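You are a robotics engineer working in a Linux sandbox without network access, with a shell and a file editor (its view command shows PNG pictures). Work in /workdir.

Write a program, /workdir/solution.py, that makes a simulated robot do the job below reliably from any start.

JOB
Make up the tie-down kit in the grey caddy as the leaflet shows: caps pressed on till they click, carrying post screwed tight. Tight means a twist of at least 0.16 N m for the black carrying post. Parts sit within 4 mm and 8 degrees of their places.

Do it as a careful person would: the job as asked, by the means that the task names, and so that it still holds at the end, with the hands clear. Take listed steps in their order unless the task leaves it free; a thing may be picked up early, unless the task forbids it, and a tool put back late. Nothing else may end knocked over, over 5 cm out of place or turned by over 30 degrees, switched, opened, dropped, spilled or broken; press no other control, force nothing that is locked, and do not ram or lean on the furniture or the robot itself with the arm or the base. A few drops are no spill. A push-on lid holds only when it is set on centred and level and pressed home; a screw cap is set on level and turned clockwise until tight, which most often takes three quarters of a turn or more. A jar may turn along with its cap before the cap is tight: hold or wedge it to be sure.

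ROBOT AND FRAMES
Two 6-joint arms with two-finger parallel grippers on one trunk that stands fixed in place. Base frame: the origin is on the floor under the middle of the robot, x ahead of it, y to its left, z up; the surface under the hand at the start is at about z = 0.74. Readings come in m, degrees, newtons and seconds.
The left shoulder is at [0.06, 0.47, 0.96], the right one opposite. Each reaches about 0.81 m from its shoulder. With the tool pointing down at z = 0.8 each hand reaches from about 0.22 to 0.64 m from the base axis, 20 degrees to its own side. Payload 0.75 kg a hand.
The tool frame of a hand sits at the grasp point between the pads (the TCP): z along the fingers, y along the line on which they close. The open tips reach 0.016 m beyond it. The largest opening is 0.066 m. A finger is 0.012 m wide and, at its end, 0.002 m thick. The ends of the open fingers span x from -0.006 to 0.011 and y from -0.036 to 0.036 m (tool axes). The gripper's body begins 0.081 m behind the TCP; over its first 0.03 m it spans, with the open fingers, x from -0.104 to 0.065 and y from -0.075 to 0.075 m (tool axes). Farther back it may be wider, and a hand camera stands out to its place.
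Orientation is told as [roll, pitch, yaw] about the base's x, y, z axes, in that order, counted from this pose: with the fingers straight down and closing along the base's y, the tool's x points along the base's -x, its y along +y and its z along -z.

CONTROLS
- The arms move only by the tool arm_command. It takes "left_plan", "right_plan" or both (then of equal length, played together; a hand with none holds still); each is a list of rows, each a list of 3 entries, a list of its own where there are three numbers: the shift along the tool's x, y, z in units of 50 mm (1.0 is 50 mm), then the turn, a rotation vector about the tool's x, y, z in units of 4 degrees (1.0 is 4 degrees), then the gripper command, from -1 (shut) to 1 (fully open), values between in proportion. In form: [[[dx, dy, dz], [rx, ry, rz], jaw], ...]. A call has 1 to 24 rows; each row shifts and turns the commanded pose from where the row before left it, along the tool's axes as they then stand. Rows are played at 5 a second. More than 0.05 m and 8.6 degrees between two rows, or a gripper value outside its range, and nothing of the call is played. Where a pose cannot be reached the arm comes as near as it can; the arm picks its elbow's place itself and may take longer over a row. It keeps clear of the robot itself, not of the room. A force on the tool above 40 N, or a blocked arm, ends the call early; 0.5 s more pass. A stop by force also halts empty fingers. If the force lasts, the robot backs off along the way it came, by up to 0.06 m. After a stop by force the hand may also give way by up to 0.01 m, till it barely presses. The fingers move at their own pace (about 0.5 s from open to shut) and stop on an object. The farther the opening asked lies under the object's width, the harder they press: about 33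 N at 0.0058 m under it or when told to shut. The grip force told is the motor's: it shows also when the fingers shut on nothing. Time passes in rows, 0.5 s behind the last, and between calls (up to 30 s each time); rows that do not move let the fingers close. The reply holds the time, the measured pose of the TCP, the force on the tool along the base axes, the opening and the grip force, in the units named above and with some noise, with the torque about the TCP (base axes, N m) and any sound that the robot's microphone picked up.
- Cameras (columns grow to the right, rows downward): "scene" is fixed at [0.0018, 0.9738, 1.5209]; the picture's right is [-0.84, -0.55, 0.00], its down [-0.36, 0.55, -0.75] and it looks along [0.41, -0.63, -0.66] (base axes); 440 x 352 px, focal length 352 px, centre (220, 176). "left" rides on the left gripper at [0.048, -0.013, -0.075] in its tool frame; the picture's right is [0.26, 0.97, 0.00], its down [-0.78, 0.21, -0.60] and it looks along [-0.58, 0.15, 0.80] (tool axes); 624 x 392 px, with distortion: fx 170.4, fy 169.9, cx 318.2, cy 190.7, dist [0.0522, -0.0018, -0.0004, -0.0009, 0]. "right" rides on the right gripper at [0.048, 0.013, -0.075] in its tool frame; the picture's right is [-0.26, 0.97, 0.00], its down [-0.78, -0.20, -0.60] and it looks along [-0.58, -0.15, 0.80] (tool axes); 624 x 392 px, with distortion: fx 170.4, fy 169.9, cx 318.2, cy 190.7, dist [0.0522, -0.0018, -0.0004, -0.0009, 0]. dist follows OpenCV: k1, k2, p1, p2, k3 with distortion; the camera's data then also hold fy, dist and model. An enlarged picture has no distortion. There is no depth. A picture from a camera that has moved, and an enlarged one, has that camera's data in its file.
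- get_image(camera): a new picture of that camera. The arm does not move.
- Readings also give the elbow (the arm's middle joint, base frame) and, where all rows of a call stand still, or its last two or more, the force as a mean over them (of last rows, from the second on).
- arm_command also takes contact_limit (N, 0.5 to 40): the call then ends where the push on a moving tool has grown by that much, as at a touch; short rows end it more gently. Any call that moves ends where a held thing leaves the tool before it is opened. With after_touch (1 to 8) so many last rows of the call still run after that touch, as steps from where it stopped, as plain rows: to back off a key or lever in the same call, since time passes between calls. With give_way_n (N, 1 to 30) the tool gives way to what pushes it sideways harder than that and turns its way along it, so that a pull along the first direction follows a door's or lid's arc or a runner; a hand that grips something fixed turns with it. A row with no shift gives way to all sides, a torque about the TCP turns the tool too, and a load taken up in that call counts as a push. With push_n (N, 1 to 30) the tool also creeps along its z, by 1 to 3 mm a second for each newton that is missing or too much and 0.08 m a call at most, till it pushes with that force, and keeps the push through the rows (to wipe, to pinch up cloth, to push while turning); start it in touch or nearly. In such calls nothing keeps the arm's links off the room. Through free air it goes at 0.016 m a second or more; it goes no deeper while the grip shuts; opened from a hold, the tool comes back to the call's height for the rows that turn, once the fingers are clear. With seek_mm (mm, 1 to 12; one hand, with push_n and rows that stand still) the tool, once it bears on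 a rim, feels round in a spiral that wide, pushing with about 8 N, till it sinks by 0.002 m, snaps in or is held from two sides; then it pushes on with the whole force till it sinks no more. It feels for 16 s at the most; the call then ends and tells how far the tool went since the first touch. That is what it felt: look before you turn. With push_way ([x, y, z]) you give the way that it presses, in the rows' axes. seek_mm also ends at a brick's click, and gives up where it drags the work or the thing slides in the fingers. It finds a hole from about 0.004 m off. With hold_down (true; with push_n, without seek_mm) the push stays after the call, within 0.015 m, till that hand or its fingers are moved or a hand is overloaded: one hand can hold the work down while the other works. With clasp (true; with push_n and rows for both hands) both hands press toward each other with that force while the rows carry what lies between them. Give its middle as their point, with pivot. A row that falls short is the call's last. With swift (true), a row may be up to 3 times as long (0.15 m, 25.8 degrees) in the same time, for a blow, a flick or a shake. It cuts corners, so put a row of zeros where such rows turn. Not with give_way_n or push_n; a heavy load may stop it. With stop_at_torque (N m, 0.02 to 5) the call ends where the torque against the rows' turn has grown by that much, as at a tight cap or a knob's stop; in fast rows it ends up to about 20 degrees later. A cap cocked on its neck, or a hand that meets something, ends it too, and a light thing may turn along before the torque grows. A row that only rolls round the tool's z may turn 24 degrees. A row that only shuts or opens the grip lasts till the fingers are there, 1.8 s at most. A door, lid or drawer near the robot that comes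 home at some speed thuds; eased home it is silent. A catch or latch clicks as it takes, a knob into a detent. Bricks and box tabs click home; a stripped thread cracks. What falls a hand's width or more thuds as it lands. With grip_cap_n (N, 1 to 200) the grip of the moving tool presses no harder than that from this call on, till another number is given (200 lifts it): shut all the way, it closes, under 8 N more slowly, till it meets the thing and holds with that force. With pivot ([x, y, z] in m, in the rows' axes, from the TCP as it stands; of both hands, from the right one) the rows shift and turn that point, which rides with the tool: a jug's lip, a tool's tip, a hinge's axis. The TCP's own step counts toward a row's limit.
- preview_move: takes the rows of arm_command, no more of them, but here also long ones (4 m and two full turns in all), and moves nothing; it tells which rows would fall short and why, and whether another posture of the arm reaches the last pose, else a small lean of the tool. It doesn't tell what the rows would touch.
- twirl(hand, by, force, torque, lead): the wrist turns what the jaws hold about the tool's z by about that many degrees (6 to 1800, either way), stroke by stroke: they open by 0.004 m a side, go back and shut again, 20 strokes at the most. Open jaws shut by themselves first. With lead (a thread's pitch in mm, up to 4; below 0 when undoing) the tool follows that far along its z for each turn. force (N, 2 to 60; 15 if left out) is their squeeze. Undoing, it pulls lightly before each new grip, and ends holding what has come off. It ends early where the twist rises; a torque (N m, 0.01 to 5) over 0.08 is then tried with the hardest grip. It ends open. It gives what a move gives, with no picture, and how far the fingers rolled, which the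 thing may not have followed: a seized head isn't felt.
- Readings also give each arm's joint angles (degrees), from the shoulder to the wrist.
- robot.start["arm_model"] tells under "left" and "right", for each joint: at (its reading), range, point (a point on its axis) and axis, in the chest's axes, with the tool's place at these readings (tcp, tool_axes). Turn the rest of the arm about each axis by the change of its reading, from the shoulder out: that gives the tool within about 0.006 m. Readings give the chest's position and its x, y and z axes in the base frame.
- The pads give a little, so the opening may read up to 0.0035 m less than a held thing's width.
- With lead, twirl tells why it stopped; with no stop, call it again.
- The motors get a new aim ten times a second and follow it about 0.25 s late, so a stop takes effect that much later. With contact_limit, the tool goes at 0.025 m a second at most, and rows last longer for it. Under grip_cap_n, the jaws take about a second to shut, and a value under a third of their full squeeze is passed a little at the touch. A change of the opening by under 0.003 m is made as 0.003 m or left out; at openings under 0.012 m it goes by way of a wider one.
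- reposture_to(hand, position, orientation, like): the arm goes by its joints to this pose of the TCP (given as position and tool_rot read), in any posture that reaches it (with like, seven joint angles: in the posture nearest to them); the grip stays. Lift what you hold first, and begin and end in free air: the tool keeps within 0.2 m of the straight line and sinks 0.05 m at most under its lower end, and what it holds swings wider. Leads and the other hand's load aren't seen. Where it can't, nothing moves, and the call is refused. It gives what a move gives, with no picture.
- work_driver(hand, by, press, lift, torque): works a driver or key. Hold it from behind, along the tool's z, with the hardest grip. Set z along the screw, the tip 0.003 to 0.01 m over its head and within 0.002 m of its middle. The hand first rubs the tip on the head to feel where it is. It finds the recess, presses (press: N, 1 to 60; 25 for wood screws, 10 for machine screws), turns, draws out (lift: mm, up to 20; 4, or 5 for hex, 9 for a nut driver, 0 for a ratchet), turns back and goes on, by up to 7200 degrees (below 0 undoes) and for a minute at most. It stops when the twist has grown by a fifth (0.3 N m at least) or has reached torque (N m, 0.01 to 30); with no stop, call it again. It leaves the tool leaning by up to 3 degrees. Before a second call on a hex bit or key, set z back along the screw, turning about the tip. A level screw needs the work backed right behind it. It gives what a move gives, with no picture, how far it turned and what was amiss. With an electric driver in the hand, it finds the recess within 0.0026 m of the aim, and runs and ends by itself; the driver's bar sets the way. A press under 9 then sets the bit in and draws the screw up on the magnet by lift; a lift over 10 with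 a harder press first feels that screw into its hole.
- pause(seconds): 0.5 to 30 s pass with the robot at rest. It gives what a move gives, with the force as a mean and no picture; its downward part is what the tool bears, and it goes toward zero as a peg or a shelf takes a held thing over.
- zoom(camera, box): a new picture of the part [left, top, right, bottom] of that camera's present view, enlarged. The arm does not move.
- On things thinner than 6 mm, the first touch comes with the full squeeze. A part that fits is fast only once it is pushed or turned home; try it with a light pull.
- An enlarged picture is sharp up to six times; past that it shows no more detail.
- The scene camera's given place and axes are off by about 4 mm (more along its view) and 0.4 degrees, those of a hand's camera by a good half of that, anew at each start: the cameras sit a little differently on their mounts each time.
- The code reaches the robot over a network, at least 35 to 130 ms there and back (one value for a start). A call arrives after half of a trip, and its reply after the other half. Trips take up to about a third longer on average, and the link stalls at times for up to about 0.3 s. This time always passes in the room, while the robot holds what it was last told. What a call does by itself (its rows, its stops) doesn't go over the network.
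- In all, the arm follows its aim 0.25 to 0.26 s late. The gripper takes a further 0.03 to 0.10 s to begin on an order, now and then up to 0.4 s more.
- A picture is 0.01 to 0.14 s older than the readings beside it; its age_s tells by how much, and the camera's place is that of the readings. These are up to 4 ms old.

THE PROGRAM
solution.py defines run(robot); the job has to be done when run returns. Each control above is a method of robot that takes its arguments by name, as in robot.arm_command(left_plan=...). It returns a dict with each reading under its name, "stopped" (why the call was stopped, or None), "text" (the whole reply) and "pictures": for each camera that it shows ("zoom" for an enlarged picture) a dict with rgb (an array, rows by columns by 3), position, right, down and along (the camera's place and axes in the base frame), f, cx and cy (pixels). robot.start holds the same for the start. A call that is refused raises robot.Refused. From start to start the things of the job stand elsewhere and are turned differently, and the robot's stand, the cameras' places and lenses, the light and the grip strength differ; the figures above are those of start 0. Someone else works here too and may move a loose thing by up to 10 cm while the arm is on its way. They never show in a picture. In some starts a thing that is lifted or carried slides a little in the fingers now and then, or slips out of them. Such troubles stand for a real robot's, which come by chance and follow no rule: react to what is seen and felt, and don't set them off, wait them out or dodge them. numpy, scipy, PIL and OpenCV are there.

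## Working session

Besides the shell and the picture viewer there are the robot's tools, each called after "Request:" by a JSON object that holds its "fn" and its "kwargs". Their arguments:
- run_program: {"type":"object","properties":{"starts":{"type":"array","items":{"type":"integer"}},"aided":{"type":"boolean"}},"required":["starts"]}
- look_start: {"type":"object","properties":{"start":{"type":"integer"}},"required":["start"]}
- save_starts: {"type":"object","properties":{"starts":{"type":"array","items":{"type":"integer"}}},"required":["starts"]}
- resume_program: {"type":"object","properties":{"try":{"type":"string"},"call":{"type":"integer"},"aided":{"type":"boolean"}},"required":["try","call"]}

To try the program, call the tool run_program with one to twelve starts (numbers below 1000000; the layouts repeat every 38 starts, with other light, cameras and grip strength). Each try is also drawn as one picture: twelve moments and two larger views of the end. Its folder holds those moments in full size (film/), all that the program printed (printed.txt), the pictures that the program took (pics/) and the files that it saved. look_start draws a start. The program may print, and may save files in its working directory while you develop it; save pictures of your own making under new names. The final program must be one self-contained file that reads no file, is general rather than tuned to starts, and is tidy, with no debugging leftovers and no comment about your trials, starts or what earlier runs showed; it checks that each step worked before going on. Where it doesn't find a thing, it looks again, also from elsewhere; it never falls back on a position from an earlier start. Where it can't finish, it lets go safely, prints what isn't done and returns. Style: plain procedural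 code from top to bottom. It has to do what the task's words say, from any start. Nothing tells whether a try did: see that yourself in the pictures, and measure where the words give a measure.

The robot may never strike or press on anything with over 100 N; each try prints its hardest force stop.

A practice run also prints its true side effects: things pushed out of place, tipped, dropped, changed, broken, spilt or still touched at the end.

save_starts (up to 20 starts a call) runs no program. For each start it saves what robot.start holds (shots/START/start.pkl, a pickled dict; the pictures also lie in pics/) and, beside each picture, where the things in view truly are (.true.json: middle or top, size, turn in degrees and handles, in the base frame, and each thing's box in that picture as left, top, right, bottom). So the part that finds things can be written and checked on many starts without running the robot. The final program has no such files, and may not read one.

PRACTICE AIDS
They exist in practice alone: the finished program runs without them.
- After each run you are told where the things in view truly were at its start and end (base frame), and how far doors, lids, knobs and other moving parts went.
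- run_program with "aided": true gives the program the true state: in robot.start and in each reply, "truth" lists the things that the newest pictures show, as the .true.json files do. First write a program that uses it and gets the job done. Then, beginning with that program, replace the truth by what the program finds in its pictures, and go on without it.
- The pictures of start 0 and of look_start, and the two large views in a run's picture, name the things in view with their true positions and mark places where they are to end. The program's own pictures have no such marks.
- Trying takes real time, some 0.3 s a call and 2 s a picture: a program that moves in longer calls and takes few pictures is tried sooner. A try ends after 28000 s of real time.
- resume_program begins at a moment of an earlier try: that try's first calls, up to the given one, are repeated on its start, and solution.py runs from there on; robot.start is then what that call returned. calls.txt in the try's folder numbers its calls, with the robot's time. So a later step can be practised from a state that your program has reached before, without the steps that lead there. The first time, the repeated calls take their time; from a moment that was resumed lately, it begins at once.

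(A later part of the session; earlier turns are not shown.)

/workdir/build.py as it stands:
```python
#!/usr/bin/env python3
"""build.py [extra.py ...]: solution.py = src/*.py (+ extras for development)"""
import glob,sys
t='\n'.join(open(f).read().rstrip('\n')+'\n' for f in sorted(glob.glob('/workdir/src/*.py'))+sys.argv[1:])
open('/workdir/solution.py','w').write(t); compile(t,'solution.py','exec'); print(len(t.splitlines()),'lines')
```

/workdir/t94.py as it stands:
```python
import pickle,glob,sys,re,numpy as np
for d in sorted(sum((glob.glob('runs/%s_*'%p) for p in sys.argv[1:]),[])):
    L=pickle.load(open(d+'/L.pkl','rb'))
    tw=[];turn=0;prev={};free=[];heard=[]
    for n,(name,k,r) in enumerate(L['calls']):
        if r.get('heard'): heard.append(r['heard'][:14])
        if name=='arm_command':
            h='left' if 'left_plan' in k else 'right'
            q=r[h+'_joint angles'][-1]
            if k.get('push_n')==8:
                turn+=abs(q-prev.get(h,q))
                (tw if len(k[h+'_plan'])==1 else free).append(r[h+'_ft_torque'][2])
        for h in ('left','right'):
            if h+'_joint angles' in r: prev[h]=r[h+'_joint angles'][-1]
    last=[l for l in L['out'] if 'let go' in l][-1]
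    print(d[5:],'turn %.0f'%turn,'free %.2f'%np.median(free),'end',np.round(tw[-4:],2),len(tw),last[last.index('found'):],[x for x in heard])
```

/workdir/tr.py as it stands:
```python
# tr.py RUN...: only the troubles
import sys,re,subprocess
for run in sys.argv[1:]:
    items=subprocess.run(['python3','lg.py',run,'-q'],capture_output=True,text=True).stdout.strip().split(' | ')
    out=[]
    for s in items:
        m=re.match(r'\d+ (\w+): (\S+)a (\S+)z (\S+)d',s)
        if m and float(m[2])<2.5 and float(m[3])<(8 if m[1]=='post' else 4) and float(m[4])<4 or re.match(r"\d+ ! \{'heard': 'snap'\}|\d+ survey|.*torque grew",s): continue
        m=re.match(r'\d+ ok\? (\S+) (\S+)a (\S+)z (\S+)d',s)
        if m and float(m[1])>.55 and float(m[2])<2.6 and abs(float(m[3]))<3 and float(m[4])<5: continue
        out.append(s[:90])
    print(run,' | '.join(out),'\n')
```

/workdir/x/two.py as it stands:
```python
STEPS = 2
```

```bash
cd /workdir && cut -c1-170 runs/039_start239/out.txt; rm x/two.py; python3 build.py x/log.py
```

```text
#2 246s    ! get_image {'taken': ''} 
#3 246s    ! get_image {'taken': ''} 
#26 272s    let go: found 0.95 6.3 mm aside, 5.4 mm above, 16.6 degrees
#26 272s   stray? buckle 0.68 [363.  333.3 763.3] lean 1 in [([0.358, 0.334, 0.762], -89.0, 17)]
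#26 272s   stray? buckle 0.30 [338.5 388.  778.9] lean 90 in []
#26 272s   stray? buckle 0.42 [279.  348.9 759. ] lean 1 out []
#26 272s   stray? buckle 0.22 [717.4 175.4 747. ] lean 1 out []
#26 272s   stray? buckle 0.20 [770.5  66.3 747. ] lean 1 out []
#26 272s   stray? buckle -0.03 [610.7 329.3 779.3] lean 1 out []
#26 272s   stray? buckle 0.17 [654.5 182.  747. ] lean 1 out []
#26 272s   stray? buckle -0.01 [812.1 294.  747. ] lean 1 out []
#26 272s   plan buckle [363.  333.3 763.3] STRAY cost 0.5 left w37 tilt 1 stop [252. 224.]
#30 306s   plan buckle [360.  332.5 763.3] STRAY cost 0.5 left w37 tilt 1 stop [252. 224.]
#44 327s   plan buckle [252. 224. 747.]  cost 0.0 left w34 tilt 1 stop None
#48 330s   plan buckle [255.  222.3 747. ]  cost 0.0 left w34 tilt 1 stop None
#61 347s buckle: 0.3 mm aside, 0.5 mm above, 0.8 degrees off its seat
#65 352s    let go: found 0.80 0.7 mm aside, -0.9 mm above, 0.6 degrees
#65 352s   plan buckle [ 286.3 -213.9  747. ]  cost 3.0 right w34 tilt 1 stop [336. -24.]
#71 368s   plan buckle [ 287.5 -211.4  747. ]  cost 3.0 right w34 tilt 1 stop [336. -24.]
#84 388s   plan buckle [336. -24. 747.]  cost 0.4 left w34 tilt 1 stop None
#90 401s   plan buckle [336. -24. 747.]  cost 0.4 left w34 tilt 1 stop None
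#103 420s buckle: 0.6 mm aside, 1.4 mm above, 0.3 degrees off its seat
#107 426s    let go: found 0.80 0.8 mm aside, -1.1 mm above, 0.6 degrees
#109 430s done 2
2317 lines
```

Request:
{"fn": "run_program", "kwargs": {"starts": [243,244,245,246,247,248,249,250,251,253], "aided": true}}

```text
start 243: the program ran to its end; ended at 1381 s after 828 calls; force stops 0; side effects: none; picture: runs/040_start243/film.png
truly, at the start (base frame, m): grey strap caddy middle [0.431, 0.341, 0.775], turned -94.0 degrees; black corner guard middle [0.447, 0.841, 0.762], turned 39.0 degrees; blue strap coil middle [0.319, 0.774, 0.752], turned 155.0 degrees; red strap hook middle [0.474, 0.098, 0.744], turned -123.0 degrees; cam buckle middle [0.578, 0.181, 0.747], turned -178.0 degrees; black corner guard middle [0.489, 0.672, 0.762], turned 12.0 degrees; blue strap coil middle [0.72, 0.654, 0.752], turned 47.0 degrees; red strap hook middle [0.42, -0.153, 0.744], turned -89.0 degrees; cam buckle middle [0.603, -0.043, 0.747], turned 86.0 degrees; black corner guard middle [0.277, 0.851, 0.762], turned -106.0 degrees; yellow strap coil middle [0.273, 0.562, 0.752], turned 180.0 degrees; red strap hook middle [0.508, -0.083, 0.744], turned 174.0 degrees; cam buckle middle [0.382, 0.074, 0.747], turned -104.0 degrees; black corner guard middle [0.491, 0.768, 0.762], turned 156.0 degrees; yellow strap coil middle [0.52, 0.553, 0.752], turned -99.0 degrees; red strap hook middle [0.569, 0.077, 0.744], turned 108.0 degrees
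truly, at the end (base frame, m): grey strap caddy middle [0.432, 0.341, 0.775], turned -95.0 degrees; black corner guard middle [0.495, 0.201, 0.77], turned 85.0 degrees; blue strap coil middle [0.441, 0.435, 0.76], turned 104.0 degrees; red strap hook middle [0.498, 0.39, 0.752], turned -95.0 degrees; cam buckle middle [0.373, 0.374, 0.755], turned -99.0 degrees; black corner guard middle [0.371, 0.482, 0.77], turned -95.0 degrees; blue strap coil middle [0.425, 0.247, 0.76], turned 42.0 degrees; red strap hook middle [0.49, 0.283, 0.752], turned -95.0 degrees; cam buckle middle [0.363, 0.269, 0.755], turned -95.0 degrees; black corner guard middle [0.517, 0.469, 0.77], turned 175.0 degrees; yellow strap coil middle [0.441, 0.435, 0.785], turned 145.0 degrees; red strap hook middle [0.49, 0.282, 0.76], turned -95.0 degrees; cam buckle middle [0.378, 0.424, 0.755], turned -95.0 degrees; black corner guard middle [0.347, 0.214, 0.77], turned -5.0 degrees; yellow strap coil middle [0.424, 0.246, 0.785], turned -135.0 degrees; red strap hook middle [0.5, 0.389, 0.76], turned -95.0 degrees
seated 19 real s 2120 #828 1380s The kit is made up.

start 244: the program ran to its end; ended at 1439 s after 865 calls; force stops 0; side effects: none; picture: runs/040_start244/film.png
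truly, at the start (base frame, m): grey strap caddy middle [0.41, 0.25, 0.775], turned -90.0 degrees; black corner guard middle [0.298, 0.653, 0.762], turned -96.0 degrees; blue strap coil middle [0.236, 0.276, 0.752], turned 161.0 degrees; red strap hook middle [0.434, -0.031, 0.744], turned 82.0 degrees; cam buckle middle [0.356, 0.019, 0.747], turned 99.0 degrees; black corner guard middle [0.381, 0.56, 0.762], turned -61.0 degrees; blue strap coil middle [0.571, 0.551, 0.752], turned -54.0 degrees; red strap hook middle [0.424, -0.216, 0.744], turned -95.0 degrees; cam buckle middle [0.203, 0.027, 0.747], turned 120.0 degrees; black corner guard middle [0.45, 0.697, 0.762], turned 94.0 degrees; yellow strap coil middle [0.406, 0.481, 0.752], turned 104.0 degrees; red strap hook middle [0.54, 0.012, 0.744], turned -90.0 degrees; cam buckle middle [0.227, -0.107, 0.747], turned -119.0 degrees; black corner guard middle [0.491, 0.495, 0.762], turned 83.0 degrees; yellow strap coil middle [0.668, 0.548, 0.752], turned -151.0 degrees; red strap hook middle [0.537, -0.188, 0.744], turned -46.0 degrees
truly, at the end (base frame, m): grey strap caddy middle [0.415, 0.246, 0.775], turned -90.0 degrees; black corner guard middle [0.489, 0.379, 0.77], turned 180.0 degrees; blue strap coil middle [0.413, 0.152, 0.76], turned 163.0 degrees; red strap hook middle [0.478, 0.301, 0.752], turned -90.0 degrees; cam buckle middle [0.353, 0.325, 0.755], turned -90.0 degrees; black corner guard middle [0.34, 0.113, 0.77], turned -1.0 degrees; blue strap coil middle [0.415, 0.341, 0.76], turned -86.0 degrees; red strap hook middle [0.477, 0.192, 0.752], turned -90.0 degrees; cam buckle middle [0.353, 0.168, 0.755], turned -90.0 degrees; black corner guard middle [0.488, 0.111, 0.77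], turned 90.0 degrees; yellow strap coil middle [0.416, 0.341, 0.785], turned 76.0 degrees; red strap hook middle [0.477, 0.192, 0.76], turned -90.0 degrees; cam buckle middle [0.353, 0.22, 0.755], turned -90.0 degrees; black corner guard middle [0.342, 0.38, 0.77], turned -90.0 degrees; yellow strap coil middle [0.414, 0.151, 0.785], turned 162.0 degrees; red strap hook middle [0.477, 0.3, 0.76], turned -91.0 degrees
seated 19 real s 2174 #865 1439s The kit is made up.

start 245: the program ran to its end; ended at 1554 s after 952 calls; force stops 0; side effects: none; picture: runs/040_start245/film.png
truly, at the start (base frame, m): grey strap caddy middle [0.51, 0.15, 0.775], turned -90.0 degrees; black corner guard middle [0.502, 0.548, 0.762], turned -1.0 degrees; blue strap coil middle [0.348, 0.417, 0.752], turned -139.0 degrees; red strap hook middle [0.503, -0.11, 0.744], turned 175.0 degrees; cam buckle middle [0.659, 0.215, 0.747], turned 87.0 degrees; black corner guard middle [0.319, 0.225, 0.762], turned 124.0 degrees; blue strap coil middle [0.631, 0.378, 0.752], turned -4.0 degrees; red strap hook middle [0.514, -0.259, 0.744], turned 93.0 degrees; cam buckle middle [0.308, -0.393, 0.747], turned 170.0 degrees; black corner guard middle [0.492, 0.64, 0.762], turned 33.0 degrees; yellow strap coil middle [0.528, 0.385, 0.752], turned -21.0 degrees; red strap hook middle [0.651, -0.099, 0.744], turned -81.0 degrees; cam buckle middle [0.342, -0.041, 0.747], turned -59.0 degrees; black corner guard middle [0.43, 0.389, 0.762], turned -121.0 degrees; yellow strap coil middle [0.645, 0.467, 0.752], turned 73.0 degrees; red strap hook middle [0.631, -0.307, 0.744], turned 134.0 degrees
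truly, at the end (base frame, m): grey strap caddy middle [0.479, 0.169, 0.775], turned -91.0 degrees; black corner guard middle [0.402, 0.037, 0.77], turned -2.0 degrees; blue strap coil middle [0.481, 0.265, 0.76], turned -154.0 degrees; red strap hook middle [0.541, 0.113, 0.752], turned -91.0 degrees; cam buckle middle [0.418, 0.197, 0.755], turned -91.0 degrees; black corner guard middle [0.556, 0.302, 0.77], turned 179.0 degrees; blue strap coil middle [0.477, 0.075, 0.76], turned -33.0 degrees; red strap hook middle [0.543, 0.222, 0.752], turned -91.0 degrees; cam buckle middle [0.416, 0.145, 0.755], turned -91.0 degrees; black corner guard middle [0.408, 0.305, 0.77], turned -91.0 degrees; yellow strap coil middle [0.482, 0.264, 0.785], turned -35.0 degrees; red strap hook middle [0.54, 0.115, 0.76], turned -91.0 degrees; cam buckle middle [0.419, 0.248, 0.755], turned -91.0 degrees; black corner guard middle [0.551, 0.034, 0.77], turned 89.0 degrees; yellow strap coil middle [0.477, 0.074, 0.785], turned 26.0 degrees; red strap hook middle [0.542, 0.223, 0.76], turned -91.0 degrees
seated 19 real s 2366 #952 1554s The kit is made up.

start 246: the program ran to its end; ended at 1424 s after 871 calls; force stops 0; side effects: none; picture: runs/040_start246/film.png
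truly, at the start (base frame, m): grey strap caddy middle [0.488, 0.252, 0.775], turned -75.0 degrees; black corner guard middle [0.242, 0.398, 0.762], turned 165.0 degrees; blue strap coil middle [0.457, 0.6, 0.752], turned 116.0 degrees; red strap hook middle [0.455, -0.029, 0.744], turned -91.0 degrees; cam buckle middle [0.461, -0.113, 0.747], turned 82.0 degrees; black corner guard middle [0.313, 0.621, 0.762], turned 13.0 degrees; blue strap coil middle [0.449, 0.483, 0.752], turned -5.0 degrees; red strap hook middle [0.569, -0.153, 0.744], turned 102.0 degrees; cam buckle middle [0.315, 0.212, 0.747], turned 3.0 degrees; black corner guard middle [0.559, 0.74, 0.762], turned 12.0 degrees; yellow strap coil middle [0.363, 0.757, 0.752], turned 17.0 degrees; red strap hook middle [0.534, -0.004, 0.744], turned -81.0 degrees; cam buckle middle [0.324, -0.157, 0.747], turned -113.0 degrees; black corner guard middle [0.444, 0.677, 0.762], turned -12.0 degrees; yellow strap coil middle [0.614, 0.611, 0.752], turned 102.0 degrees; red strap hook middle [0.376, -0.284, 0.744], turned -103.0 degrees
truly, at the end (base frame, m): grey strap caddy middle [0.491, 0.25, 0.775], turned -75.0 degrees; black corner guard middle [0.455, 0.102, 0.77], turned 15.0 degrees; blue strap coil middle [0.516, 0.159, 0.76], turned 57.0 degrees; red strap hook middle [0.566, 0.214, 0.752], turned -75.0 degrees; cam buckle middle [0.451, 0.159, 0.755], turned -75.0 degrees; black corner guard middle [0.386, 0.36, 0.77], turned -75.0 degrees; blue strap coil middle [0.467, 0.34, 0.76], turned -20.0 degrees; red strap hook middle [0.536, 0.318, 0.76], turned -75.0 degrees; cam buckle middle [0.41, 0.309, 0.755], turned -75.0 degrees; black corner guard middle [0.528, 0.398, 0.77], turned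 -165.0 degrees; yellow strap coil middle [0.467, 0.341, 0.785], turned -43.0 degrees; red strap hook middle [0.565, 0.215, 0.76], turned -76.0 degrees; cam buckle middle [0.437, 0.209, 0.755], turned -75.0 degrees; black corner guard middle [0.597, 0.14, 0.77], turned 105.0 degrees; yellow strap coil middle [0.515, 0.158, 0.785], turned 56.0 degrees; red strap hook middle [0.536, 0.319, 0.752], turned -75.0 degrees
seated 19 real s 2226 #871 1424s The kit is made up.

start 247: the program ran to its end; ended at 1477 s after 913 calls; force stops 0; side effects: none; picture: runs/040_start247/film.png
truly, at the start (base frame, m): grey strap caddy middle [0.486, 0.186, 0.775], turned -91.0 degrees; black corner guard middle [0.514, 0.649, 0.762], turned -171.0 degrees; blue strap coil middle [0.265, 0.56, 0.752], turned 91.0 degrees; red strap hook middle [0.437, -0.084, 0.744], turned -87.0 degrees; cam buckle middle [0.296, 0.027, 0.747], turned -101.0 degrees; black corner guard middle [0.266, 0.414, 0.762], turned -13.0 degrees; blue strap coil middle [0.725, 0.444, 0.752], turned -9.0 degrees; red strap hook middle [0.47, -0.255, 0.744], turned -115.0 degrees; cam buckle middle [0.303, -0.092, 0.747], turned 70.0 degrees; black corner guard middle [0.406, 0.622, 0.762], turned -120.0 degrees; yellow strap coil middle [0.298, 0.668, 0.752], turned 169.0 degrees; red strap hook middle [0.546, -0.076, 0.744], turned 12.0 degrees; cam buckle middle [0.576, -0.178, 0.747], turned 103.0 degrees; black corner guard middle [0.273, 0.333, 0.762], turned -58.0 degrees; yellow strap coil middle [0.533, 0.445, 0.752], turned 135.0 degrees; red strap hook middle [0.579, -0.267, 0.744], turned -170.0 degrees
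truly, at the end (base frame, m): grey strap caddy middle [0.491, 0.183, 0.775], turned -93.0 degrees; black corner guard middle [0.557, 0.046, 0.77], turned 87.0 degrees; blue strap coil middle [0.494, 0.278, 0.76], turned 42.0 degrees; red strap hook middle [0.555, 0.234, 0.752], turned -93.0 degrees; cam buckle middle [0.433, 0.264, 0.755], turned -92.0 degrees; black corner guard middle [0.41, 0.052, 0.77], turned -3.0 degrees; blue strap coil middle [0.485, 0.087, 0.76], turned -27.0 degrees; red strap hook middle [0.549, 0.127, 0.752], turned -93.0 degrees; cam buckle middle [0.429, 0.213, 0.755], turned -93.0 degrees; black corner guard middle [0.571, 0.313, 0.77], turned 177.0 degrees; yellow strap coil middle [0.495, 0.278, 0.785], turned 108.0 degrees; red strap hook middle [0.549, 0.127, 0.76], turned -93.0 degrees; cam buckle middle [0.425, 0.108, 0.755], turned -93.0 degrees; black corner guard middle [0.423, 0.321, 0.77], turned -93.0 degrees; yellow strap coil middle [0.486, 0.088, 0.785], turned 87.0 degrees; red strap hook middle [0.554, 0.235, 0.76], turned -93.0 degrees
seated 19 real s 2249 #913 1477s The kit is made up.

start 248: the program ran to its end; ended at 1333 s after 807 calls; force stops 0; side effects: none; picture: runs/040_start248/film.png
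truly, at the start (base frame, m): grey strap caddy middle [0.44, 0.269, 0.775], turned -83.0 degrees; black corner guard middle [0.278, 0.586, 0.762], turned -66.0 degrees; blue strap coil middle [0.581, 0.514, 0.752], turned -85.0 degrees; red strap hook middle [0.434, 0.028, 0.744], turned 179.0 degrees; cam buckle middle [0.279, 0.061, 0.747], turned -153.0 degrees; black corner guard middle [0.479, 0.753, 0.762], turned 83.0 degrees; blue strap coil middle [0.444, 0.53, 0.752], turned -72.0 degrees; red strap hook middle [0.409, -0.158, 0.744], turned -18.0 degrees; cam buckle middle [0.272, 0.233, 0.747], turned -103.0 degrees; black corner guard middle [0.283, 0.684, 0.762], turned -25.0 degrees; yellow strap coil middle [0.36, 0.627, 0.752], turned 71.0 degrees; red strap hook middle [0.534, -0.172, 0.744], turned 51.0 degrees; cam buckle middle [0.449, -0.051, 0.747], turned 177.0 degrees; black corner guard middle [0.529, 0.62, 0.762], turned 80.0 degrees; yellow strap coil middle [0.249, 0.409, 0.752], turned 26.0 degrees; red strap hook middle [0.253, -0.247, 0.744], turned -67.0 degrees
truly, at the end (base frame, m): grey strap caddy middle [0.447, 0.264, 0.775], turned -86.0 degrees; black corner guard middle [0.511, 0.403, 0.77], turned -176.0 degrees; blue strap coil middle [0.453, 0.17, 0.76], turned -123.0 degrees; red strap hook middle [0.505, 0.324, 0.752], turned -86.0 degrees; cam buckle middle [0.38, 0.338, 0.755], turned -86.0 degrees; black corner guard middle [0.531, 0.136, 0.77], turned 94.0 degrees; blue strap coil middle [0.439, 0.36, 0.76], turned -97.0 degrees; red strap hook middle [0.512, 0.216, 0.752], turned -86.0 degrees; cam buckle middle [0.384, 0.286, 0.755], turned -86.0 degrees; black corner guard middle [0.384, 0.125, 0.77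], turned 4.0 degrees; yellow strap coil middle [0.44, 0.358, 0.785], turned 32.0 degrees; red strap hook middle [0.505, 0.324, 0.76], turned -85.0 degrees; cam buckle middle [0.387, 0.234, 0.755], turned -86.0 degrees; black corner guard middle [0.363, 0.393, 0.77], turned -86.0 degrees; yellow strap coil middle [0.454, 0.17, 0.785], turned 0.0 degrees; red strap hook middle [0.513, 0.215, 0.76], turned -85.0 degrees
seated 19 real s 2062 #807 1333s The kit is made up.

start 249: the program ran to its end; ended at 1496 s after 895 calls; force stops 0; side effects: none; picture: runs/040_start249/film.png
truly, at the start (base frame, m): grey strap caddy middle [0.546, 0.093, 0.775], turned -80.0 degrees; black corner guard middle [0.342, 0.333, 0.762], turned 95.0 degrees; blue strap coil middle [0.492, 0.345, 0.752], turned -164.0 degrees; red strap hook middle [0.508, -0.432, 0.744], turned 160.0 degrees; cam buckle middle [0.452, -0.212, 0.747], turned 74.0 degrees; black corner guard middle [0.48, 0.646, 0.762], turned -20.0 degrees; blue strap coil middle [0.569, 0.349, 0.752], turned -85.0 degrees; red strap hook middle [0.536, -0.297, 0.744], turned -98.0 degrees; cam buckle middle [0.623, -0.227, 0.747], turned 179.0 degrees; black corner guard middle [0.553, 0.51, 0.762], turned 109.0 degrees; yellow strap coil middle [0.677, 0.396, 0.752], turned -133.0 degrees; red strap hook middle [0.587, -0.144, 0.744], turned -21.0 degrees; cam buckle middle [0.346, -0.262, 0.747], turned -111.0 degrees; black corner guard middle [0.377, 0.512, 0.762], turned 178.0 degrees; yellow strap coil middle [0.478, 0.431, 0.752], turned -86.0 degrees; red strap hook middle [0.641, -0.327, 0.744], turned -61.0 degrees
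truly, at the end (base frame, m): grey strap caddy middle [0.439, 0.094, 0.775], turned -80.0 degrees; black corner guard middle [0.489, 0.239, 0.77], turned -170.0 degrees; blue strap coil middle [0.423, 0.188, 0.76], turned 175.0 degrees; red strap hook middle [0.491, 0.159, 0.752], turned -80.0 degrees; cam buckle middle [0.382, 0.059, 0.755], turned -81.0 degrees; black corner guard middle [0.389, -0.051, 0.77], turned 9.0 degrees; blue strap coil middle [0.456, 0.001, 0.76], turned -119.0 degrees; red strap hook middle [0.51, 0.052, 0.752], turned -80.0 degrees; cam buckle middle [0.392, 0.006, 0.755], turned -80.0 degrees; black corner guard middle [0.535, -0.026, 0.77], turned 99.0 degrees; yellow strap coil middle [0.455, 0.001, 0.785], turned 176.0 degrees; red strap hook middle [0.491, 0.159, 0.76], turned -81.0 degrees; cam buckle middle [0.374, 0.108, 0.755], turned -80.0 degrees; black corner guard middle [0.344, 0.213, 0.77], turned -80.0 degrees; yellow strap coil middle [0.424, 0.188, 0.785], turned -122.0 degrees; red strap hook middle [0.509, 0.053, 0.76], turned -80.0 degrees
seated 19 real s 2179 #895 1496s The kit is made up.

start 250: the program ran to its end; ended at 1361 s after 861 calls; force stops 0; side effects: none; picture: runs/040_start250/film.png
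truly, at the start (base frame, m): grey strap caddy middle [0.46, 0.3, 0.775], turned -90.0 degrees; black corner guard middle [0.324, 0.669, 0.762], turned -154.0 degrees; blue strap coil middle [0.347, 0.747, 0.752], turned -85.0 degrees; red strap hook middle [0.602, -0.057, 0.744], turned 81.0 degrees; cam buckle middle [0.259, 0.174, 0.747], turned 20.0 degrees; black corner guard middle [0.306, 0.845, 0.762], turned 93.0 degrees; blue strap coil middle [0.509, 0.568, 0.752], turned -46.0 degrees; red strap hook middle [0.418, -0.073, 0.744], turned 102.0 degrees; cam buckle middle [0.422, 0.062, 0.747], turned -107.0 degrees; black corner guard middle [0.254, 0.589, 0.762], turned 152.0 degrees; yellow strap coil middle [0.675, 0.607, 0.752], turned -117.0 degrees; red strap hook middle [0.588, 0.068, 0.744], turned 111.0 degrees; cam buckle middle [0.508, 0.053, 0.747], turned -152.0 degrees; black corner guard middle [0.286, 0.504, 0.762], turned 24.0 degrees; yellow strap coil middle [0.474, 0.684, 0.752], turned -166.0 degrees; red strap hook middle [0.355, -0.178, 0.744], turned 171.0 degrees
truly, at the end (base frame, m): grey strap caddy middle [0.465, 0.298, 0.775], turned -92.0 degrees; black corner guard middle [0.543, 0.429, 0.77], turned 178.0 degrees; blue strap coil middle [0.461, 0.203, 0.76], turned -162.0 degrees; red strap hook middle [0.525, 0.243, 0.76], turned -92.0 degrees; cam buckle middle [0.403, 0.274, 0.755], turned -92.0 degrees; black corner guard middle [0.534, 0.162, 0.77], turned 87.0 degrees; blue strap coil middle [0.468, 0.392, 0.76], turned -77.0 degrees; red strap hook middle [0.529, 0.349, 0.752], turned -92.0 degrees; cam buckle middle [0.405, 0.377, 0.755], turned -92.0 degrees; black corner guard middle [0.395, 0.434,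 0.77], turned -91.0 degrees; yellow strap coil middle [0.461, 0.202, 0.785], turned -130.0 degrees; red strap hook middle [0.53, 0.35, 0.76], turned -92.0 degrees; cam buckle middle [0.403, 0.325, 0.755], turned -92.0 degrees; black corner guard middle [0.386, 0.167, 0.77], turned -2.0 degrees; yellow strap coil middle [0.468, 0.393, 0.785], turned 150.0 degrees; red strap hook middle [0.524, 0.242, 0.752], turned -92.0 degrees
seated 19 real s 2156 #861 1361s The kit is made up.

start 251: the program ran to its end; ended at 1482 s after 889 calls; force stops 0; side effects: none; picture: runs/040_start251/film.png
truly, at the start (base frame, m): grey strap caddy middle [0.46, 0.25, 0.775], turned -90.0 degrees; black corner guard middle [0.421, 0.495, 0.762], turned -121.0 degrees; blue strap coil middle [0.71, 0.516, 0.752], turned -9.0 degrees; red strap hook middle [0.419, -0.191, 0.744], turned 30.0 degrees; cam buckle middle [0.388, -0.083, 0.747], turned 76.0 degrees; black corner guard middle [0.248, 0.304, 0.762], turned -102.0 degrees; blue strap coil middle [0.539, 0.499, 0.752], turned -160.0 degrees; red strap hook middle [0.461, -0.077, 0.744], turned -97.0 degrees; cam buckle middle [0.391, 0.002, 0.747], turned -108.0 degrees; black corner guard middle [0.254, 0.491, 0.762], turned 22.0 degrees; yellow strap coil middle [0.568, 0.702, 0.752], turned -172.0 degrees; red strap hook middle [0.559, -0.011, 0.744], turned 92.0 degrees; cam buckle middle [0.246, 0.214, 0.747], turned -83.0 degrees; black corner guard middle [0.315, 0.662, 0.762], turned -48.0 degrees; yellow strap coil middle [0.42, 0.701, 0.752], turned 53.0 degrees; red strap hook middle [0.558, -0.142, 0.744], turned -82.0 degrees
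truly, at the end (base frame, m): grey strap caddy middle [0.462, 0.249, 0.775], turned -91.0 degrees; black corner guard middle [0.537, 0.382, 0.77], turned 179.0 degrees; blue strap coil middle [0.46, 0.154, 0.76], turned -86.0 degrees; red strap hook middle [0.524, 0.303, 0.752], turned -91.0 degrees; cam buckle middle [0.398, 0.172, 0.755], turned -92.0 degrees; black corner guard middle [0.534, 0.114, 0.77], turned 89.0 degrees; blue strap coil middle [0.462, 0.344, 0.76], turned -177.0 degrees; red strap hook middle [0.522, 0.195, 0.752], turned -91.0 degrees; cam buckle middle [0.4, 0.276, 0.755], turned -91.0 degrees; black corner guard middle [0.385, 0.115, 0.77], turned -1.0 degrees; yellow strap coil middle [0.46, 0.154, 0.785], turned 127.0 degrees; red strap hook middle [0.523, 0.195, 0.76], turned -91.0 degrees; cam buckle middle [0.4, 0.327, 0.755], turned -91.0 degrees; black corner guard middle [0.39, 0.384, 0.77], turned -91.0 degrees; yellow strap coil middle [0.463, 0.344, 0.785], turned 6.0 degrees; red strap hook middle [0.525, 0.302, 0.76], turned -90.0 degrees
seated 19 real s 2162 #889 1482s The kit is made up.

start 253: the program ran to its end; ended at 1604 s after 1011 calls; force stops 0; side effects: none; picture: runs/040_start253/film.png
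truly, at the start (base frame, m): grey strap caddy middle [0.503, 0.04, 0.775], turned -91.0 degrees; black corner guard middle [0.423, 0.265, 0.762], turned 142.0 degrees; blue strap coil middle [0.56, 0.293, 0.752], turned -2.0 degrees; red strap hook middle [0.506, -0.473, 0.744], turned -148.0 degrees; cam buckle middle [0.301, -0.292, 0.747], turned 163.0 degrees; black corner guard middle [0.243, 0.393, 0.762], turned 121.0 degrees; blue strap coil middle [0.334, 0.336, 0.752], turned -83.0 degrees; red strap hook middle [0.394, -0.271, 0.744], turned -62.0 degrees; cam buckle middle [0.607, -0.206, 0.747], turned 59.0 degrees; black corner guard middle [0.533, 0.551, 0.762], turned 27.0 degrees; yellow strap coil middle [0.63, 0.469, 0.752], turned -136.0 degrees; red strap hook middle [0.524, -0.198, 0.744], turned 104.0 degrees; cam buckle middle [0.307, -0.002, 0.747], turned -137.0 degrees; black corner guard middle [0.369, 0.545, 0.762], turned -39.0 degrees; yellow strap coil middle [0.375, 0.417, 0.752], turned -80.0 degrees; red strap hook middle [0.572, -0.344, 0.744], turned -63.0 degrees
truly, at the end (base frame, m): grey strap caddy middle [0.444, 0.052, 0.775], turned -91.0 degrees; black corner guard middle [0.366, -0.08, 0.77], turned -2.0 degrees; blue strap coil middle [0.447, 0.147, 0.76], turned -22.0 degrees; red strap hook middle [0.508, 0.105, 0.752], turned -92.0 degrees; cam buckle middle [0.381, 0.026, 0.755], turned -91.0 degrees; black corner guard middle [0.373, 0.187, 0.77], turned -91.0 degrees; blue strap coil middle [0.441, -0.042, 0.76], turned -42.0 degrees; red strap hook middle [0.504, -0.002, 0.752], turned -91.0 degrees; cam buckle middle [0.381, -0.025, 0.755], turned -91.0 degrees; black corner guard middle [0.522, 0.184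, 0.77], turned 179.0 degrees; yellow strap coil middle [0.441, -0.043, 0.785], turned 178.0 degrees; red strap hook middle [0.507, 0.105, 0.76], turned -91.0 degrees; cam buckle middle [0.384, 0.133, 0.755], turned -95.0 degrees; black corner guard middle [0.515, -0.085, 0.77], turned 89.0 degrees; yellow strap coil middle [0.446, 0.146, 0.785], turned -130.0 degrees; red strap hook middle [0.504, -0.003, 0.76], turned -91.0 degrees
seated 19 real s 2496 #1011 1604s The kit is made up.
```

```bash
cd /workdir && (ulimit -v 3000000; python3 vf.py 040; python3 t94.py 040; python3 tr.py $(ls runs | grep ^040) | cut -c1-260)
```

```text
040_start243 15 worst 1.8 mm 4 deg | 040_start244 15 worst 1.7 mm 1 deg | 040_start245 15 worst 1.5 mm 1 deg | 040_start246 15 worst 1.9 mm 1 deg | 040_start247 15 worst 1.8 mm 1 deg | 040_start248 15 worst 1.6 mm 1 deg | 040_start249 15 worst 1.5 mm 1 deg | 040_start250 15 worst 1.5 mm 1 deg | 040_start251 15 worst 2.2 mm 1 deg | 040_start253 15 worst 1.8 mm 4 deg | 
guard 40 median [ 0.4  0.3 -0.5  0. ] mean [ 0.4  0.4 -0.5 -0.1] 5% [-0.5 -0.5 -0.5 -0.9] 95% [ 1.5  1.3 -0.5  0.5]
blue 20 median [-0.2 -0.4 -0.4  0. ] mean [-0.2 -0.3 -0.4  0. ] 5% [-1.  -1.4 -0.4  0. ] 95% [ 1.2  0.8 -0.4  0. ]
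hook 40 median [-0.5  0.1  0.   0. ] mean [-0.4 -0.   0.   0. ] 5% [-1.3 -1.3  0.  -0.6] 95% [0.5 1.2 0.  0.7]
buckle 30 median [-0.1 -0.1  0.   0. ] mean [-0.1 -0.1  0.  -0.3] 5% [-1.4 -1.   0.  -2.5] 95% [1.2 0.9 0.  0.5]
yellow 20 median [ 0.  -0.3 -0.4  0. ] mean [ 0.2 -0.  -0.4  0. ] 5% [-0.6 -0.6 -0.4  0. ] 95% [ 1.   1.  -0.4  0. ]
040_start243 turn 1444 free 0.06 end [0.25 0.27 0.31 0.6 ] 13 found 0.82 0.4 mm aside, 1.3 mm above, 0.2 degrees ['snap', 'snap']
040_start244 turn 1439 free 0.06 end [0.36 0.35 0.41 0.68] 12 found 0.84 0.7 mm aside, 1.3 mm above, 0.1 degrees ['snap', 'snap']
040_start245 turn 1451 free 0.06 end [0.31 0.31 0.37 0.57] 18 found 0.84 0.6 mm aside, 1.2 mm above, 0.3 degrees ['snap', 'snap']
040_start246 turn 1441 free 0.05 end [0.35 0.3  0.32 0.59] 13 found 0.88 0.5 mm aside, 1.0 mm above, 0.2 degrees ['snap', 'snap']
040_start247 turn 1438 free 0.06 end [0.35 0.32 0.35 0.44] 11 found 0.84 0.7 mm aside, 1.6 mm above, 0.2 degrees ['snap', 'snap']
040_start248 turn 1441 free 0.05 end [0.24 0.3  0.28 0.59] 14 found 0.87 0.8 mm aside, 0.3 mm above, 0.4 degrees ['snap', 'snap']
040_start249 turn 1437 free 0.03 end [0.3  0.29 0.27 0.45] 13 found 0.87 0.7 mm aside, 1.0 mm above, 0.1 degrees ['snap', 'snap']
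040_start250 turn 1433 free 0.03 end [0.3  0.31 0.34 0.68] 12 found 0.90 0.7 mm aside, 0.7 mm above, 0.1 degrees ['snap', 'snap']
040_start251 turn 1437 free 0.05 end [0.27 0.34 0.34 0.64] 13 found 0.82 0.7 mm aside, 0.4 mm above, 0.4 degrees ['snap', 'snap']
040_start253 turn 1454 free 0.05 end [0.33 0.27 0.28 0.56] 12 found 0.88 0.7 mm aside, 1.1 mm above, 0.2 degrees ['snap', 'snap']
040_start243 182 buckle: 7.9a 12z 7.0d | 220 ok? 0.86 2.9a -1.2z 0.9d | 529 ok? 0.85 0.5a 3.1z 0.4d | 567 cap: 0.8a 9.5z 0.1d | 579 cap: 2.4a 11z 0.6d | 631 guard: 0.4a 5.2z 1.3d | 682 ok? 0.97 1.4a -3.7z 1.3d | 707 guard: 0.6a 5.4z 0.9d | 828 The kit is made 

040_start244 299 grip missed the hook | 314 stray? hook 0.79 [465 -126 743] lean 1 out [([464, -0.128 744], -89, 0)] | 423 hook: 4.1a 14z 18d | 426 hook can't be brought to its seat as it is held | 593 cap: 3.4a 11z 0.5d | 606 cap: 0.4a 8.4z 0.3d | 610 ok? 0.8

040_start245 137 caddy isn't where it was | 490 hook has swung in the fingers | 763 ok? 0.95 0.9a -3.6z 0.7d | 952 The kit is made up. 

040_start246 160 buckle isn't where it was | 454 hook: 0.6a 6.8z 7.3d | 465 hook: 4.1a 2.8z 2.9d | 591 ok? 0.89 0.4a 3.1z 0.4d | 632 ok? 0.87 0.2a 3.4z 0.6d | 756 ok? 0.87 1.6a -3.6z 1.2d | 871 The kit is made up. 

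040_start247 622 ok? 0.89 0.3a 3.0z 0.2d | 660 ok? 0.91 0.3a 3.1z 0.4d | 734 ok? 0.98 2.3a -3.6z 1.3d | 913 The kit is made up. 

040_start248 413 hook: 1.5a 4.3z 1.0d | 536 ok? 0.94 0.1a 3.0z 0.6d | 581 ok? 0.80 0.1a 4.1z 0.2d | 807 The kit is made up. 

040_start249 275 ok? 0.91 2.7a -0.8z 1.2d | 477 hook: 1.4a 0.0z 4.3d | 646 ok? 0.90 0.4a 3.1z 0.2d | 895 The kit is made up. 

040_start250 631 guard: 3.1a -1.9z 2.1d | 657 ok? 0.70 0.6a -4.8z 1.8d | 681 guard: 1.8a 14z 1.5d | 694 guard: 2.9a 15z 2.9d | 706 guard: 3.8a 14z 11d | 720 guard: 3.6a 3.5z 4.5d | 861 The kit is made up. 

040_start251 135 buckle isn't where it was | 267 buckle: 1.6a 2.5z 4.8d | 299 buckle: 2.6a -0.7z 0.1d | 383 ! {'stopped in row 4 (left hand)': 'the held thing left the tool | 384 left arm was stopped in row 4 (left hand): the held thing left the tool | 399 str

040_start253 176 buckle: 7.1a -1.4z 7.3d | 193 ok? 0.74 7.4a 6.3z 11d | 193 buckle doesn't sit on its seat | 214 ok? 0.92 8.6a 6.1z 11d | 214 stray? buckle 0.86 [417 59 765] lean 1 in [] | 214 stray? buckle 0.72 [422 61 775] lean 60 in [] | 214 stray? buckle 0
```

View /workdir/runs/040_start253/film.png

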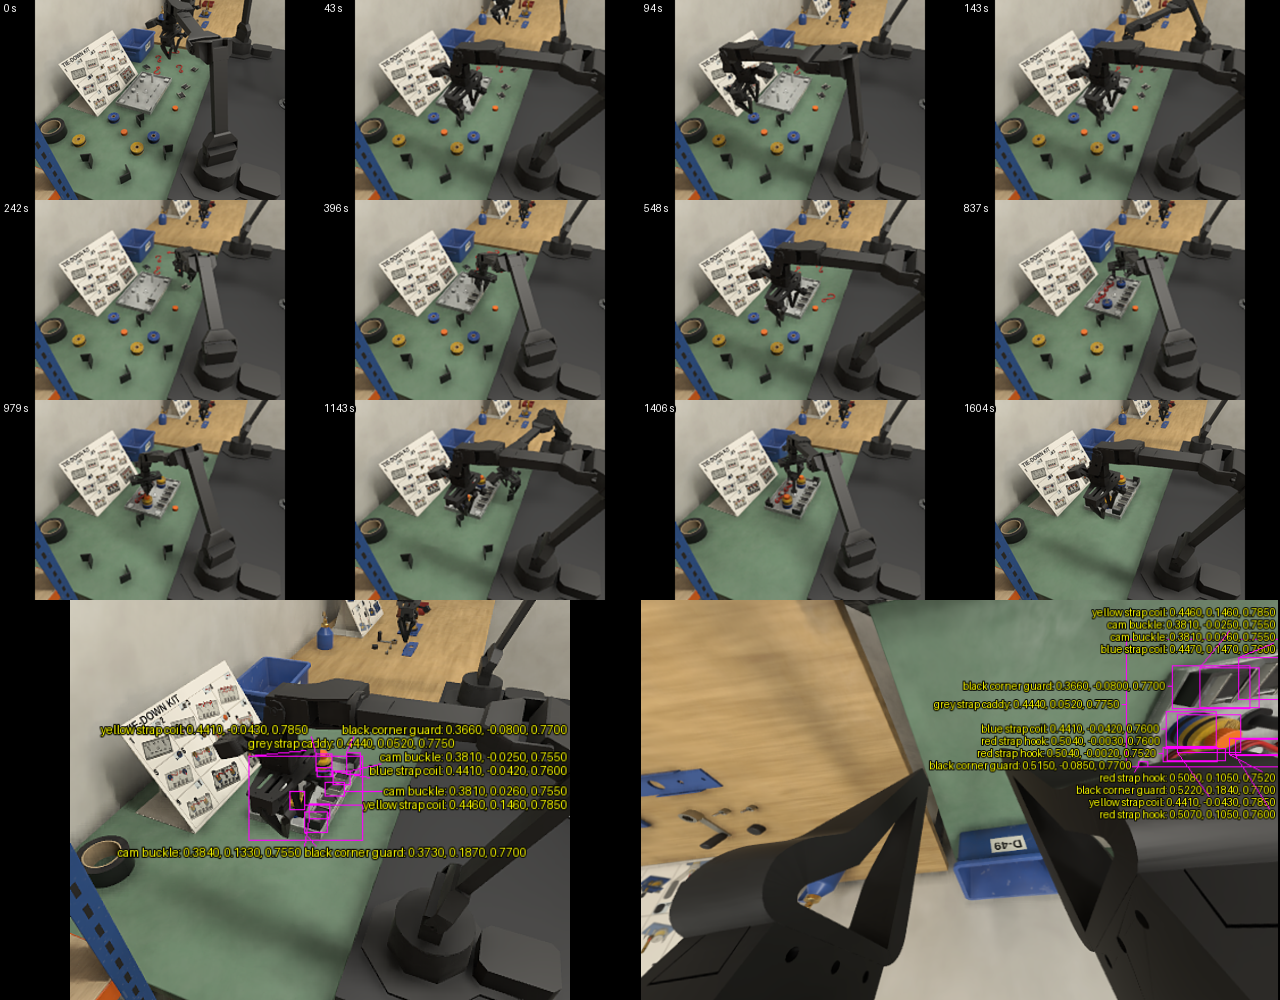

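```bash
cd /workdir && cat src/40_arm.py; sed -n 1,30p src/10_geom.py; ls runs/040_start253/film; df -h /workdir | tail -1
```

```text
# ---------------------------------------------------------------- the arms

UPPER_ARM, FOREARM, HAND = np.hypot(0.3, 0.05955), 0.3, 0.1997
CRANK = np.arctan2(0.05955, 0.3)
LIMITS = np.array([[-150, 150], [-60, 69.3], [26, 168], [-80, 80], [10, 123], [-172, 172]]) * DEG
LAG_GAIN = np.array([0.1, 0.3, 0.1, 0.1, 0.25, 0.1])

cell = {}
arms = {hand: {} for hand in HANDS}


class Trouble(Exception):
    """A step has failed; it may be tried again."""


def shoulder(hand):
    return np.array([0.06, 0.47 * SIDE[hand], 0.96])


def forward(hand, q):
    """The tool's pose, as the motors read it, for joint angles."""
    q = np.moveaxis(q, -1, 0)
    return (shift(*shoulder(hand)) @ spin(2, q[0]) @ spin(1, q[1] + CRANK) @ shift(0, 0, UPPER_ARM)
            @ spin(1, q[2] - CRANK) @ shift(0, 0, FOREARM) @ spin(2, q[3]) @ spin(1, q[4]) @ spin(2, q[5])
            @ shift(0, 0, HAND))


def backward(hand, T):
    """The joint angles for one or many poses; out of reach, the elbow comes out straight."""
    x, y, z = np.moveaxis(T[..., :3, 3] - HAND * T[..., :3, 2] - shoulder(hand), -1, 0)
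    waist, far, slope = np.arctan2(y, x), np.sqrt(x * x + y * y + z * z), np.arctan2(np.hypot(x, y), z)
    upper = slope - np.arccos(np.clip((UPPER_ARM ** 2 + far ** 2 - FOREARM ** 2) / (2 * UPPER_ARM * far), -1, 1))
    fore = slope + np.arccos(np.clip((FOREARM ** 2 + far ** 2 - UPPER_ARM ** 2) / (2 * FOREARM * far), -1, 1))
    M = spin(1, -fore) @ spin(2, -waist) @ T
    return np.stack([waist, upper - CRANK, fore - upper + CRANK, np.arctan2(M[..., 1, 2], M[..., 0, 2]),
                     np.arccos(np.clip(M[..., 2, 2], -1, 1)), np.arctan2(M[..., 2, 1], -M[..., 2, 0])], -1)


def true_tool(hand, q, errors=None):
    """Where the tool truly is. An arm's errors are a shift of its base, six joint offsets and a tool offset."""
    e = arms[hand]["errors"] if errors is None else errors
    return shift(*e[:3]) @ forward(hand, q + e[3:9]) @ nudge(e[9:])


def joints_for(hand, T):
    e = arms[hand]["errors"]
    return backward(hand, shift(*-e[:3]) @ T @ inv(nudge(e[9:]))) - e[3:9]


def tool(hand):
    return true_tool(hand, arms[hand]["q"])


def leeway(q):
    """The angle by which the joints keep within their limits."""
    return np.minimum(q - LIMITS[:, 0], LIMITS[:, 1] - q).min(-1)


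def within_limits(q):
    return np.clip(q, LIMITS[:, 0] - 0.6 * DEG, LIMITS[:, 1] + 0.6 * DEG)


def take_readings(reply):
    """Notes the sounds and each arm's readings in a reply, and passes it on."""
    cell["heard"] += reply.get("heard", "")
    for hand in HANDS:
        if hand + "_position" in reply:
            T = shift(*reply[hand + "_position"])
            T[:3, :3] = Rotation.from_euler("xyz", reply[hand + "_tool_rot"], degrees=True).as_matrix()
            arms[hand].update(q=backward(hand, T @ DOWN), gap=reply[hand + "_finger_gap"],
                              borne=reply[hand + "_force"][2], twist=reply[hand + "_ft_torque"][2])
    return reply


def resync(hand, q=None):
    """Commands joint angles outright, by default those that the arm has, so that the command is known again."""
    q = arms[hand]["aim"] = arms[hand]["q"] if q is None else q
    T = forward(hand, q)
    like = np.insert(q * [-SIDE[hand], 1, 1, -SIDE[hand], 1, -SIDE[hand]], 2, 0) / DEG
    angles = Rotation.from_matrix((T @ DOWN)[:3, :3]).as_euler("xyz", degrees=True)
    with suppress(cell["robot"].Refused):
        reply = cell["robot"].reposture_to(hand=hand, position=list(T[:3, 3]), orientation=list(angles), like=list(like))
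        take_readings(reply)


def command(hand, aims, **options):
    """Plays a list of commanded joint angles as rows. Returns why that was stopped, or None."""
    arm, rows = arms[hand], []
    jaw = float(np.clip(2 * arm["asked"] / OPEN - 1, -1, 1))
    for aim in aims:
        whole = offset(forward(hand, arm["aim"]), forward(hand, aim))
        pieces = int(max(norm(whole[:3]) / 0.048, norm(whole[3:]) / (8.3 * DEG))) + 1
        poses = forward(hand, np.linspace(arm["aim"], aim, pieces + 1))
        rows += [[list(step[:3] / 0.05), list(step[3:] / (4 * DEG)), jaw] for step in map(offset, poses, poses[1:])]
        arm["aim"] = aim
    for first in range(0, len(rows), 24):
        stopped = take_readings(cell["robot"].arm_command(**{hand + "_plan": rows[first:first + 24]}, **options))["stopped"]
        if stopped:
            resync(hand)
            return stopped
    return None


def lag(hand, q):
    """Reading minus command for joints that come to rest after a move backward (row 0) and forward (row 1)."""
    reach = norm(apply(forward(hand, q), np.array([0, 0, -0.1]))[:2] - shoulder(hand)[:2])
    usual = [[0.15, 0.3 + 4.9 * reach, 0.75, 0.1, 0.25, 0.2], [-0.15, 1.55 * reach - 0.45, -0.1, -0.05, -0.2, -0.2]]
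    return np.array(usual) * DEG + arms[hand]["lag"]


def follow(hand, path, gap=None, **options):
    """Leads the joints through a list of angles, with each command ahead by what friction and weight take off it.

    Only a stop that the options ask for may end it sooner without Trouble.
    """
    arm = arms[hand]
    arm["asked"] = arm["asked"] if gap is None else gap
    start = reached = arm["q"]
    aims, ways = [], np.zeros(6, int)
    for q in within_limits(np.array(path)):
        moving = np.abs(q - reached) > 0.06 * DEG
        ways = np.where(moving, q > reached, ways)
        reached = np.where(moving, q, reached)
        aims.append(np.where(reached != start, q - lag(hand, q)[ways, range(6)], arm["aim"]))
    stopped = command(hand, aims, **options)
    if stopped and (not options or "left the tool" in stopped):
        raise Trouble(f"the {hand} arm was {stopped}")
    if not options:
        surprise = arm["q"] - arm["aim"] - lag(hand, arm["q"])[ways, range(6)]
        arm["lag"][ways, range(6)] += LAG_GAIN * np.clip(surprise, -0.5 * DEG, 0.5 * DEG) * (reached != start)


def eased(length):
    """Fractions of a way that takes this many rows at full speed, with a soft start and a soft end."""
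    n = int(length * 1.3) + 2
    speed = np.minimum(1, np.minimum(np.arange(n) + 1, (n - np.arange(n) - 0.6) * 0.7) / 2)
    return np.cumsum(speed) / speed.sum()


def line(hand, A, B, step=0.03):
    """Joint angles along the straight way between two poses of the tool."""
    d = offset(A, B)
    fractions = eased(max(norm(d[:3]) / step, norm(d[3:]) / (7 * DEG)))
    return list(joints_for(hand, np.array([A @ nudge(d * t) for t in fractions])))


def sweep(hand, a, b):
    """Joint angles along the even way between two postures."""
    far = norm(forward(hand, a)[:3, 3] - forward(hand, b)[:3, 3])
    return [a + (b - a) * t for t in eased(max(far / 0.035, np.abs(b - a).max() / (7.5 * DEG)))]


def move(hand, goal, gap=None, step=0.03, **options):
    follow(hand, line(hand, tool(hand), goal, step), gap, **options)


def align(hand, goal, within):
    """Moves to a pose a little lower, and puts the tool right again while the readings show it too far aside."""
    move(hand, goal, step=0.008)
    for _ in range(2):
        if apart(tool(hand), goal) > within:
            move(hand, raised(goal, min(0, tool(hand)[2, 3] - goal[2, 3]) - 0.5 * MM))


def lower(hand, goal):
    """Goes straight down to a pose, or till something bears the tool."""
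    for stops in range(8):
        before = tool(hand)[2, 3] - goal[2, 3]
        move(hand, raised(goal, max(0, before - 0.02)), step=0.005, contact_limit=12)
        after = tool(hand)[2, 3] - goal[2, 3]
        if after < 1.5 * MM or stops and after > before - 2 * MM:
            break


def roll(hand, angle, pace):
    """Turns only the last joint, to this angle and by so much a row."""
    q = arms[hand]["q"]
    follow(hand, [np.r_[q[:5], a] for a in np.linspace(q[5], angle, int(abs(angle - q[5]) / pace) + 2)[1:]])


def wind(hand, rows, pace, **options):
    """Pushes lightly with the shut hand while it rolls clockwise by so much a row. Returns whether nothing stopped it."""
    row = [[0, 0, 0], [0, 0, pace / (4 * DEG)], -1]
    stopped = take_readings(cell["robot"].arm_command(**{hand + "_plan": [row] * rows}, push_n=8, **options))["stopped"]
    if stopped and "left the tool" in stopped:
        resync(hand)
        raise Trouble(f"the {hand} arm was {stopped}")
    return not stopped


def bear_down(hand, touch):
    """Presses down ever harder, till a snap is heard; each step also takes back what the joints have given sideways."""
    arm = arms[hand]
    for _ in range(30):
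        if "snap" in cell["heard"] or arm["borne"] > 36 or tool(hand)[2, 3] < touch[2, 3] - 10 * MM:
            return
        goal = raised(touch, tool(hand)[2, 3] - touch[2, 3] - 1.2 * MM)
        if command(hand, [arm["aim"] + 0.8 * (joints_for(hand, goal) - arm["q"])]):
            return


def stay(hand, rows=1, gap=None):
    """Lets the arm come to rest, or the fingers move."""
    follow(hand, [arms[hand]["q"]] * rows, gap)
"""Make up the tie-down kit in the grey caddy, in the order of the leaflet.

Lengths are metres and angles radians; a pose is a 4 x 4 matrix. The hand
cameras are matched against edge models of the caddy and of the parts. That
corrects the arms' readings, and it shows where a held part is over its seat.
"""
from contextlib import suppress
from functools import cache

import cv2
import numpy as np
from scipy.spatial.transform import Rotation

MM = 0.001
DEG = np.pi / 180
TABLE = 0.74
OPEN = 0.066
HANDS = ("left", "right")
SIDE = {"left": 1, "right": -1}
inv = np.linalg.inv
norm = np.linalg.norm


# ---------------------------------------------------------------- poses

def shift(x, y, z):
    T = np.eye(4)
    T[:3, 3] = x, y, z
    return T

00_0s.png
01_43s.png
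02_94s.png
03_143s.png
04_242s.png
05_396s.png
06_548s.png
07_837s.png
08_979s.png
09_1143s.png
10_1406s.png
11_1604s.png
/dev/vda        252G  6.6G   75G   9% /
```

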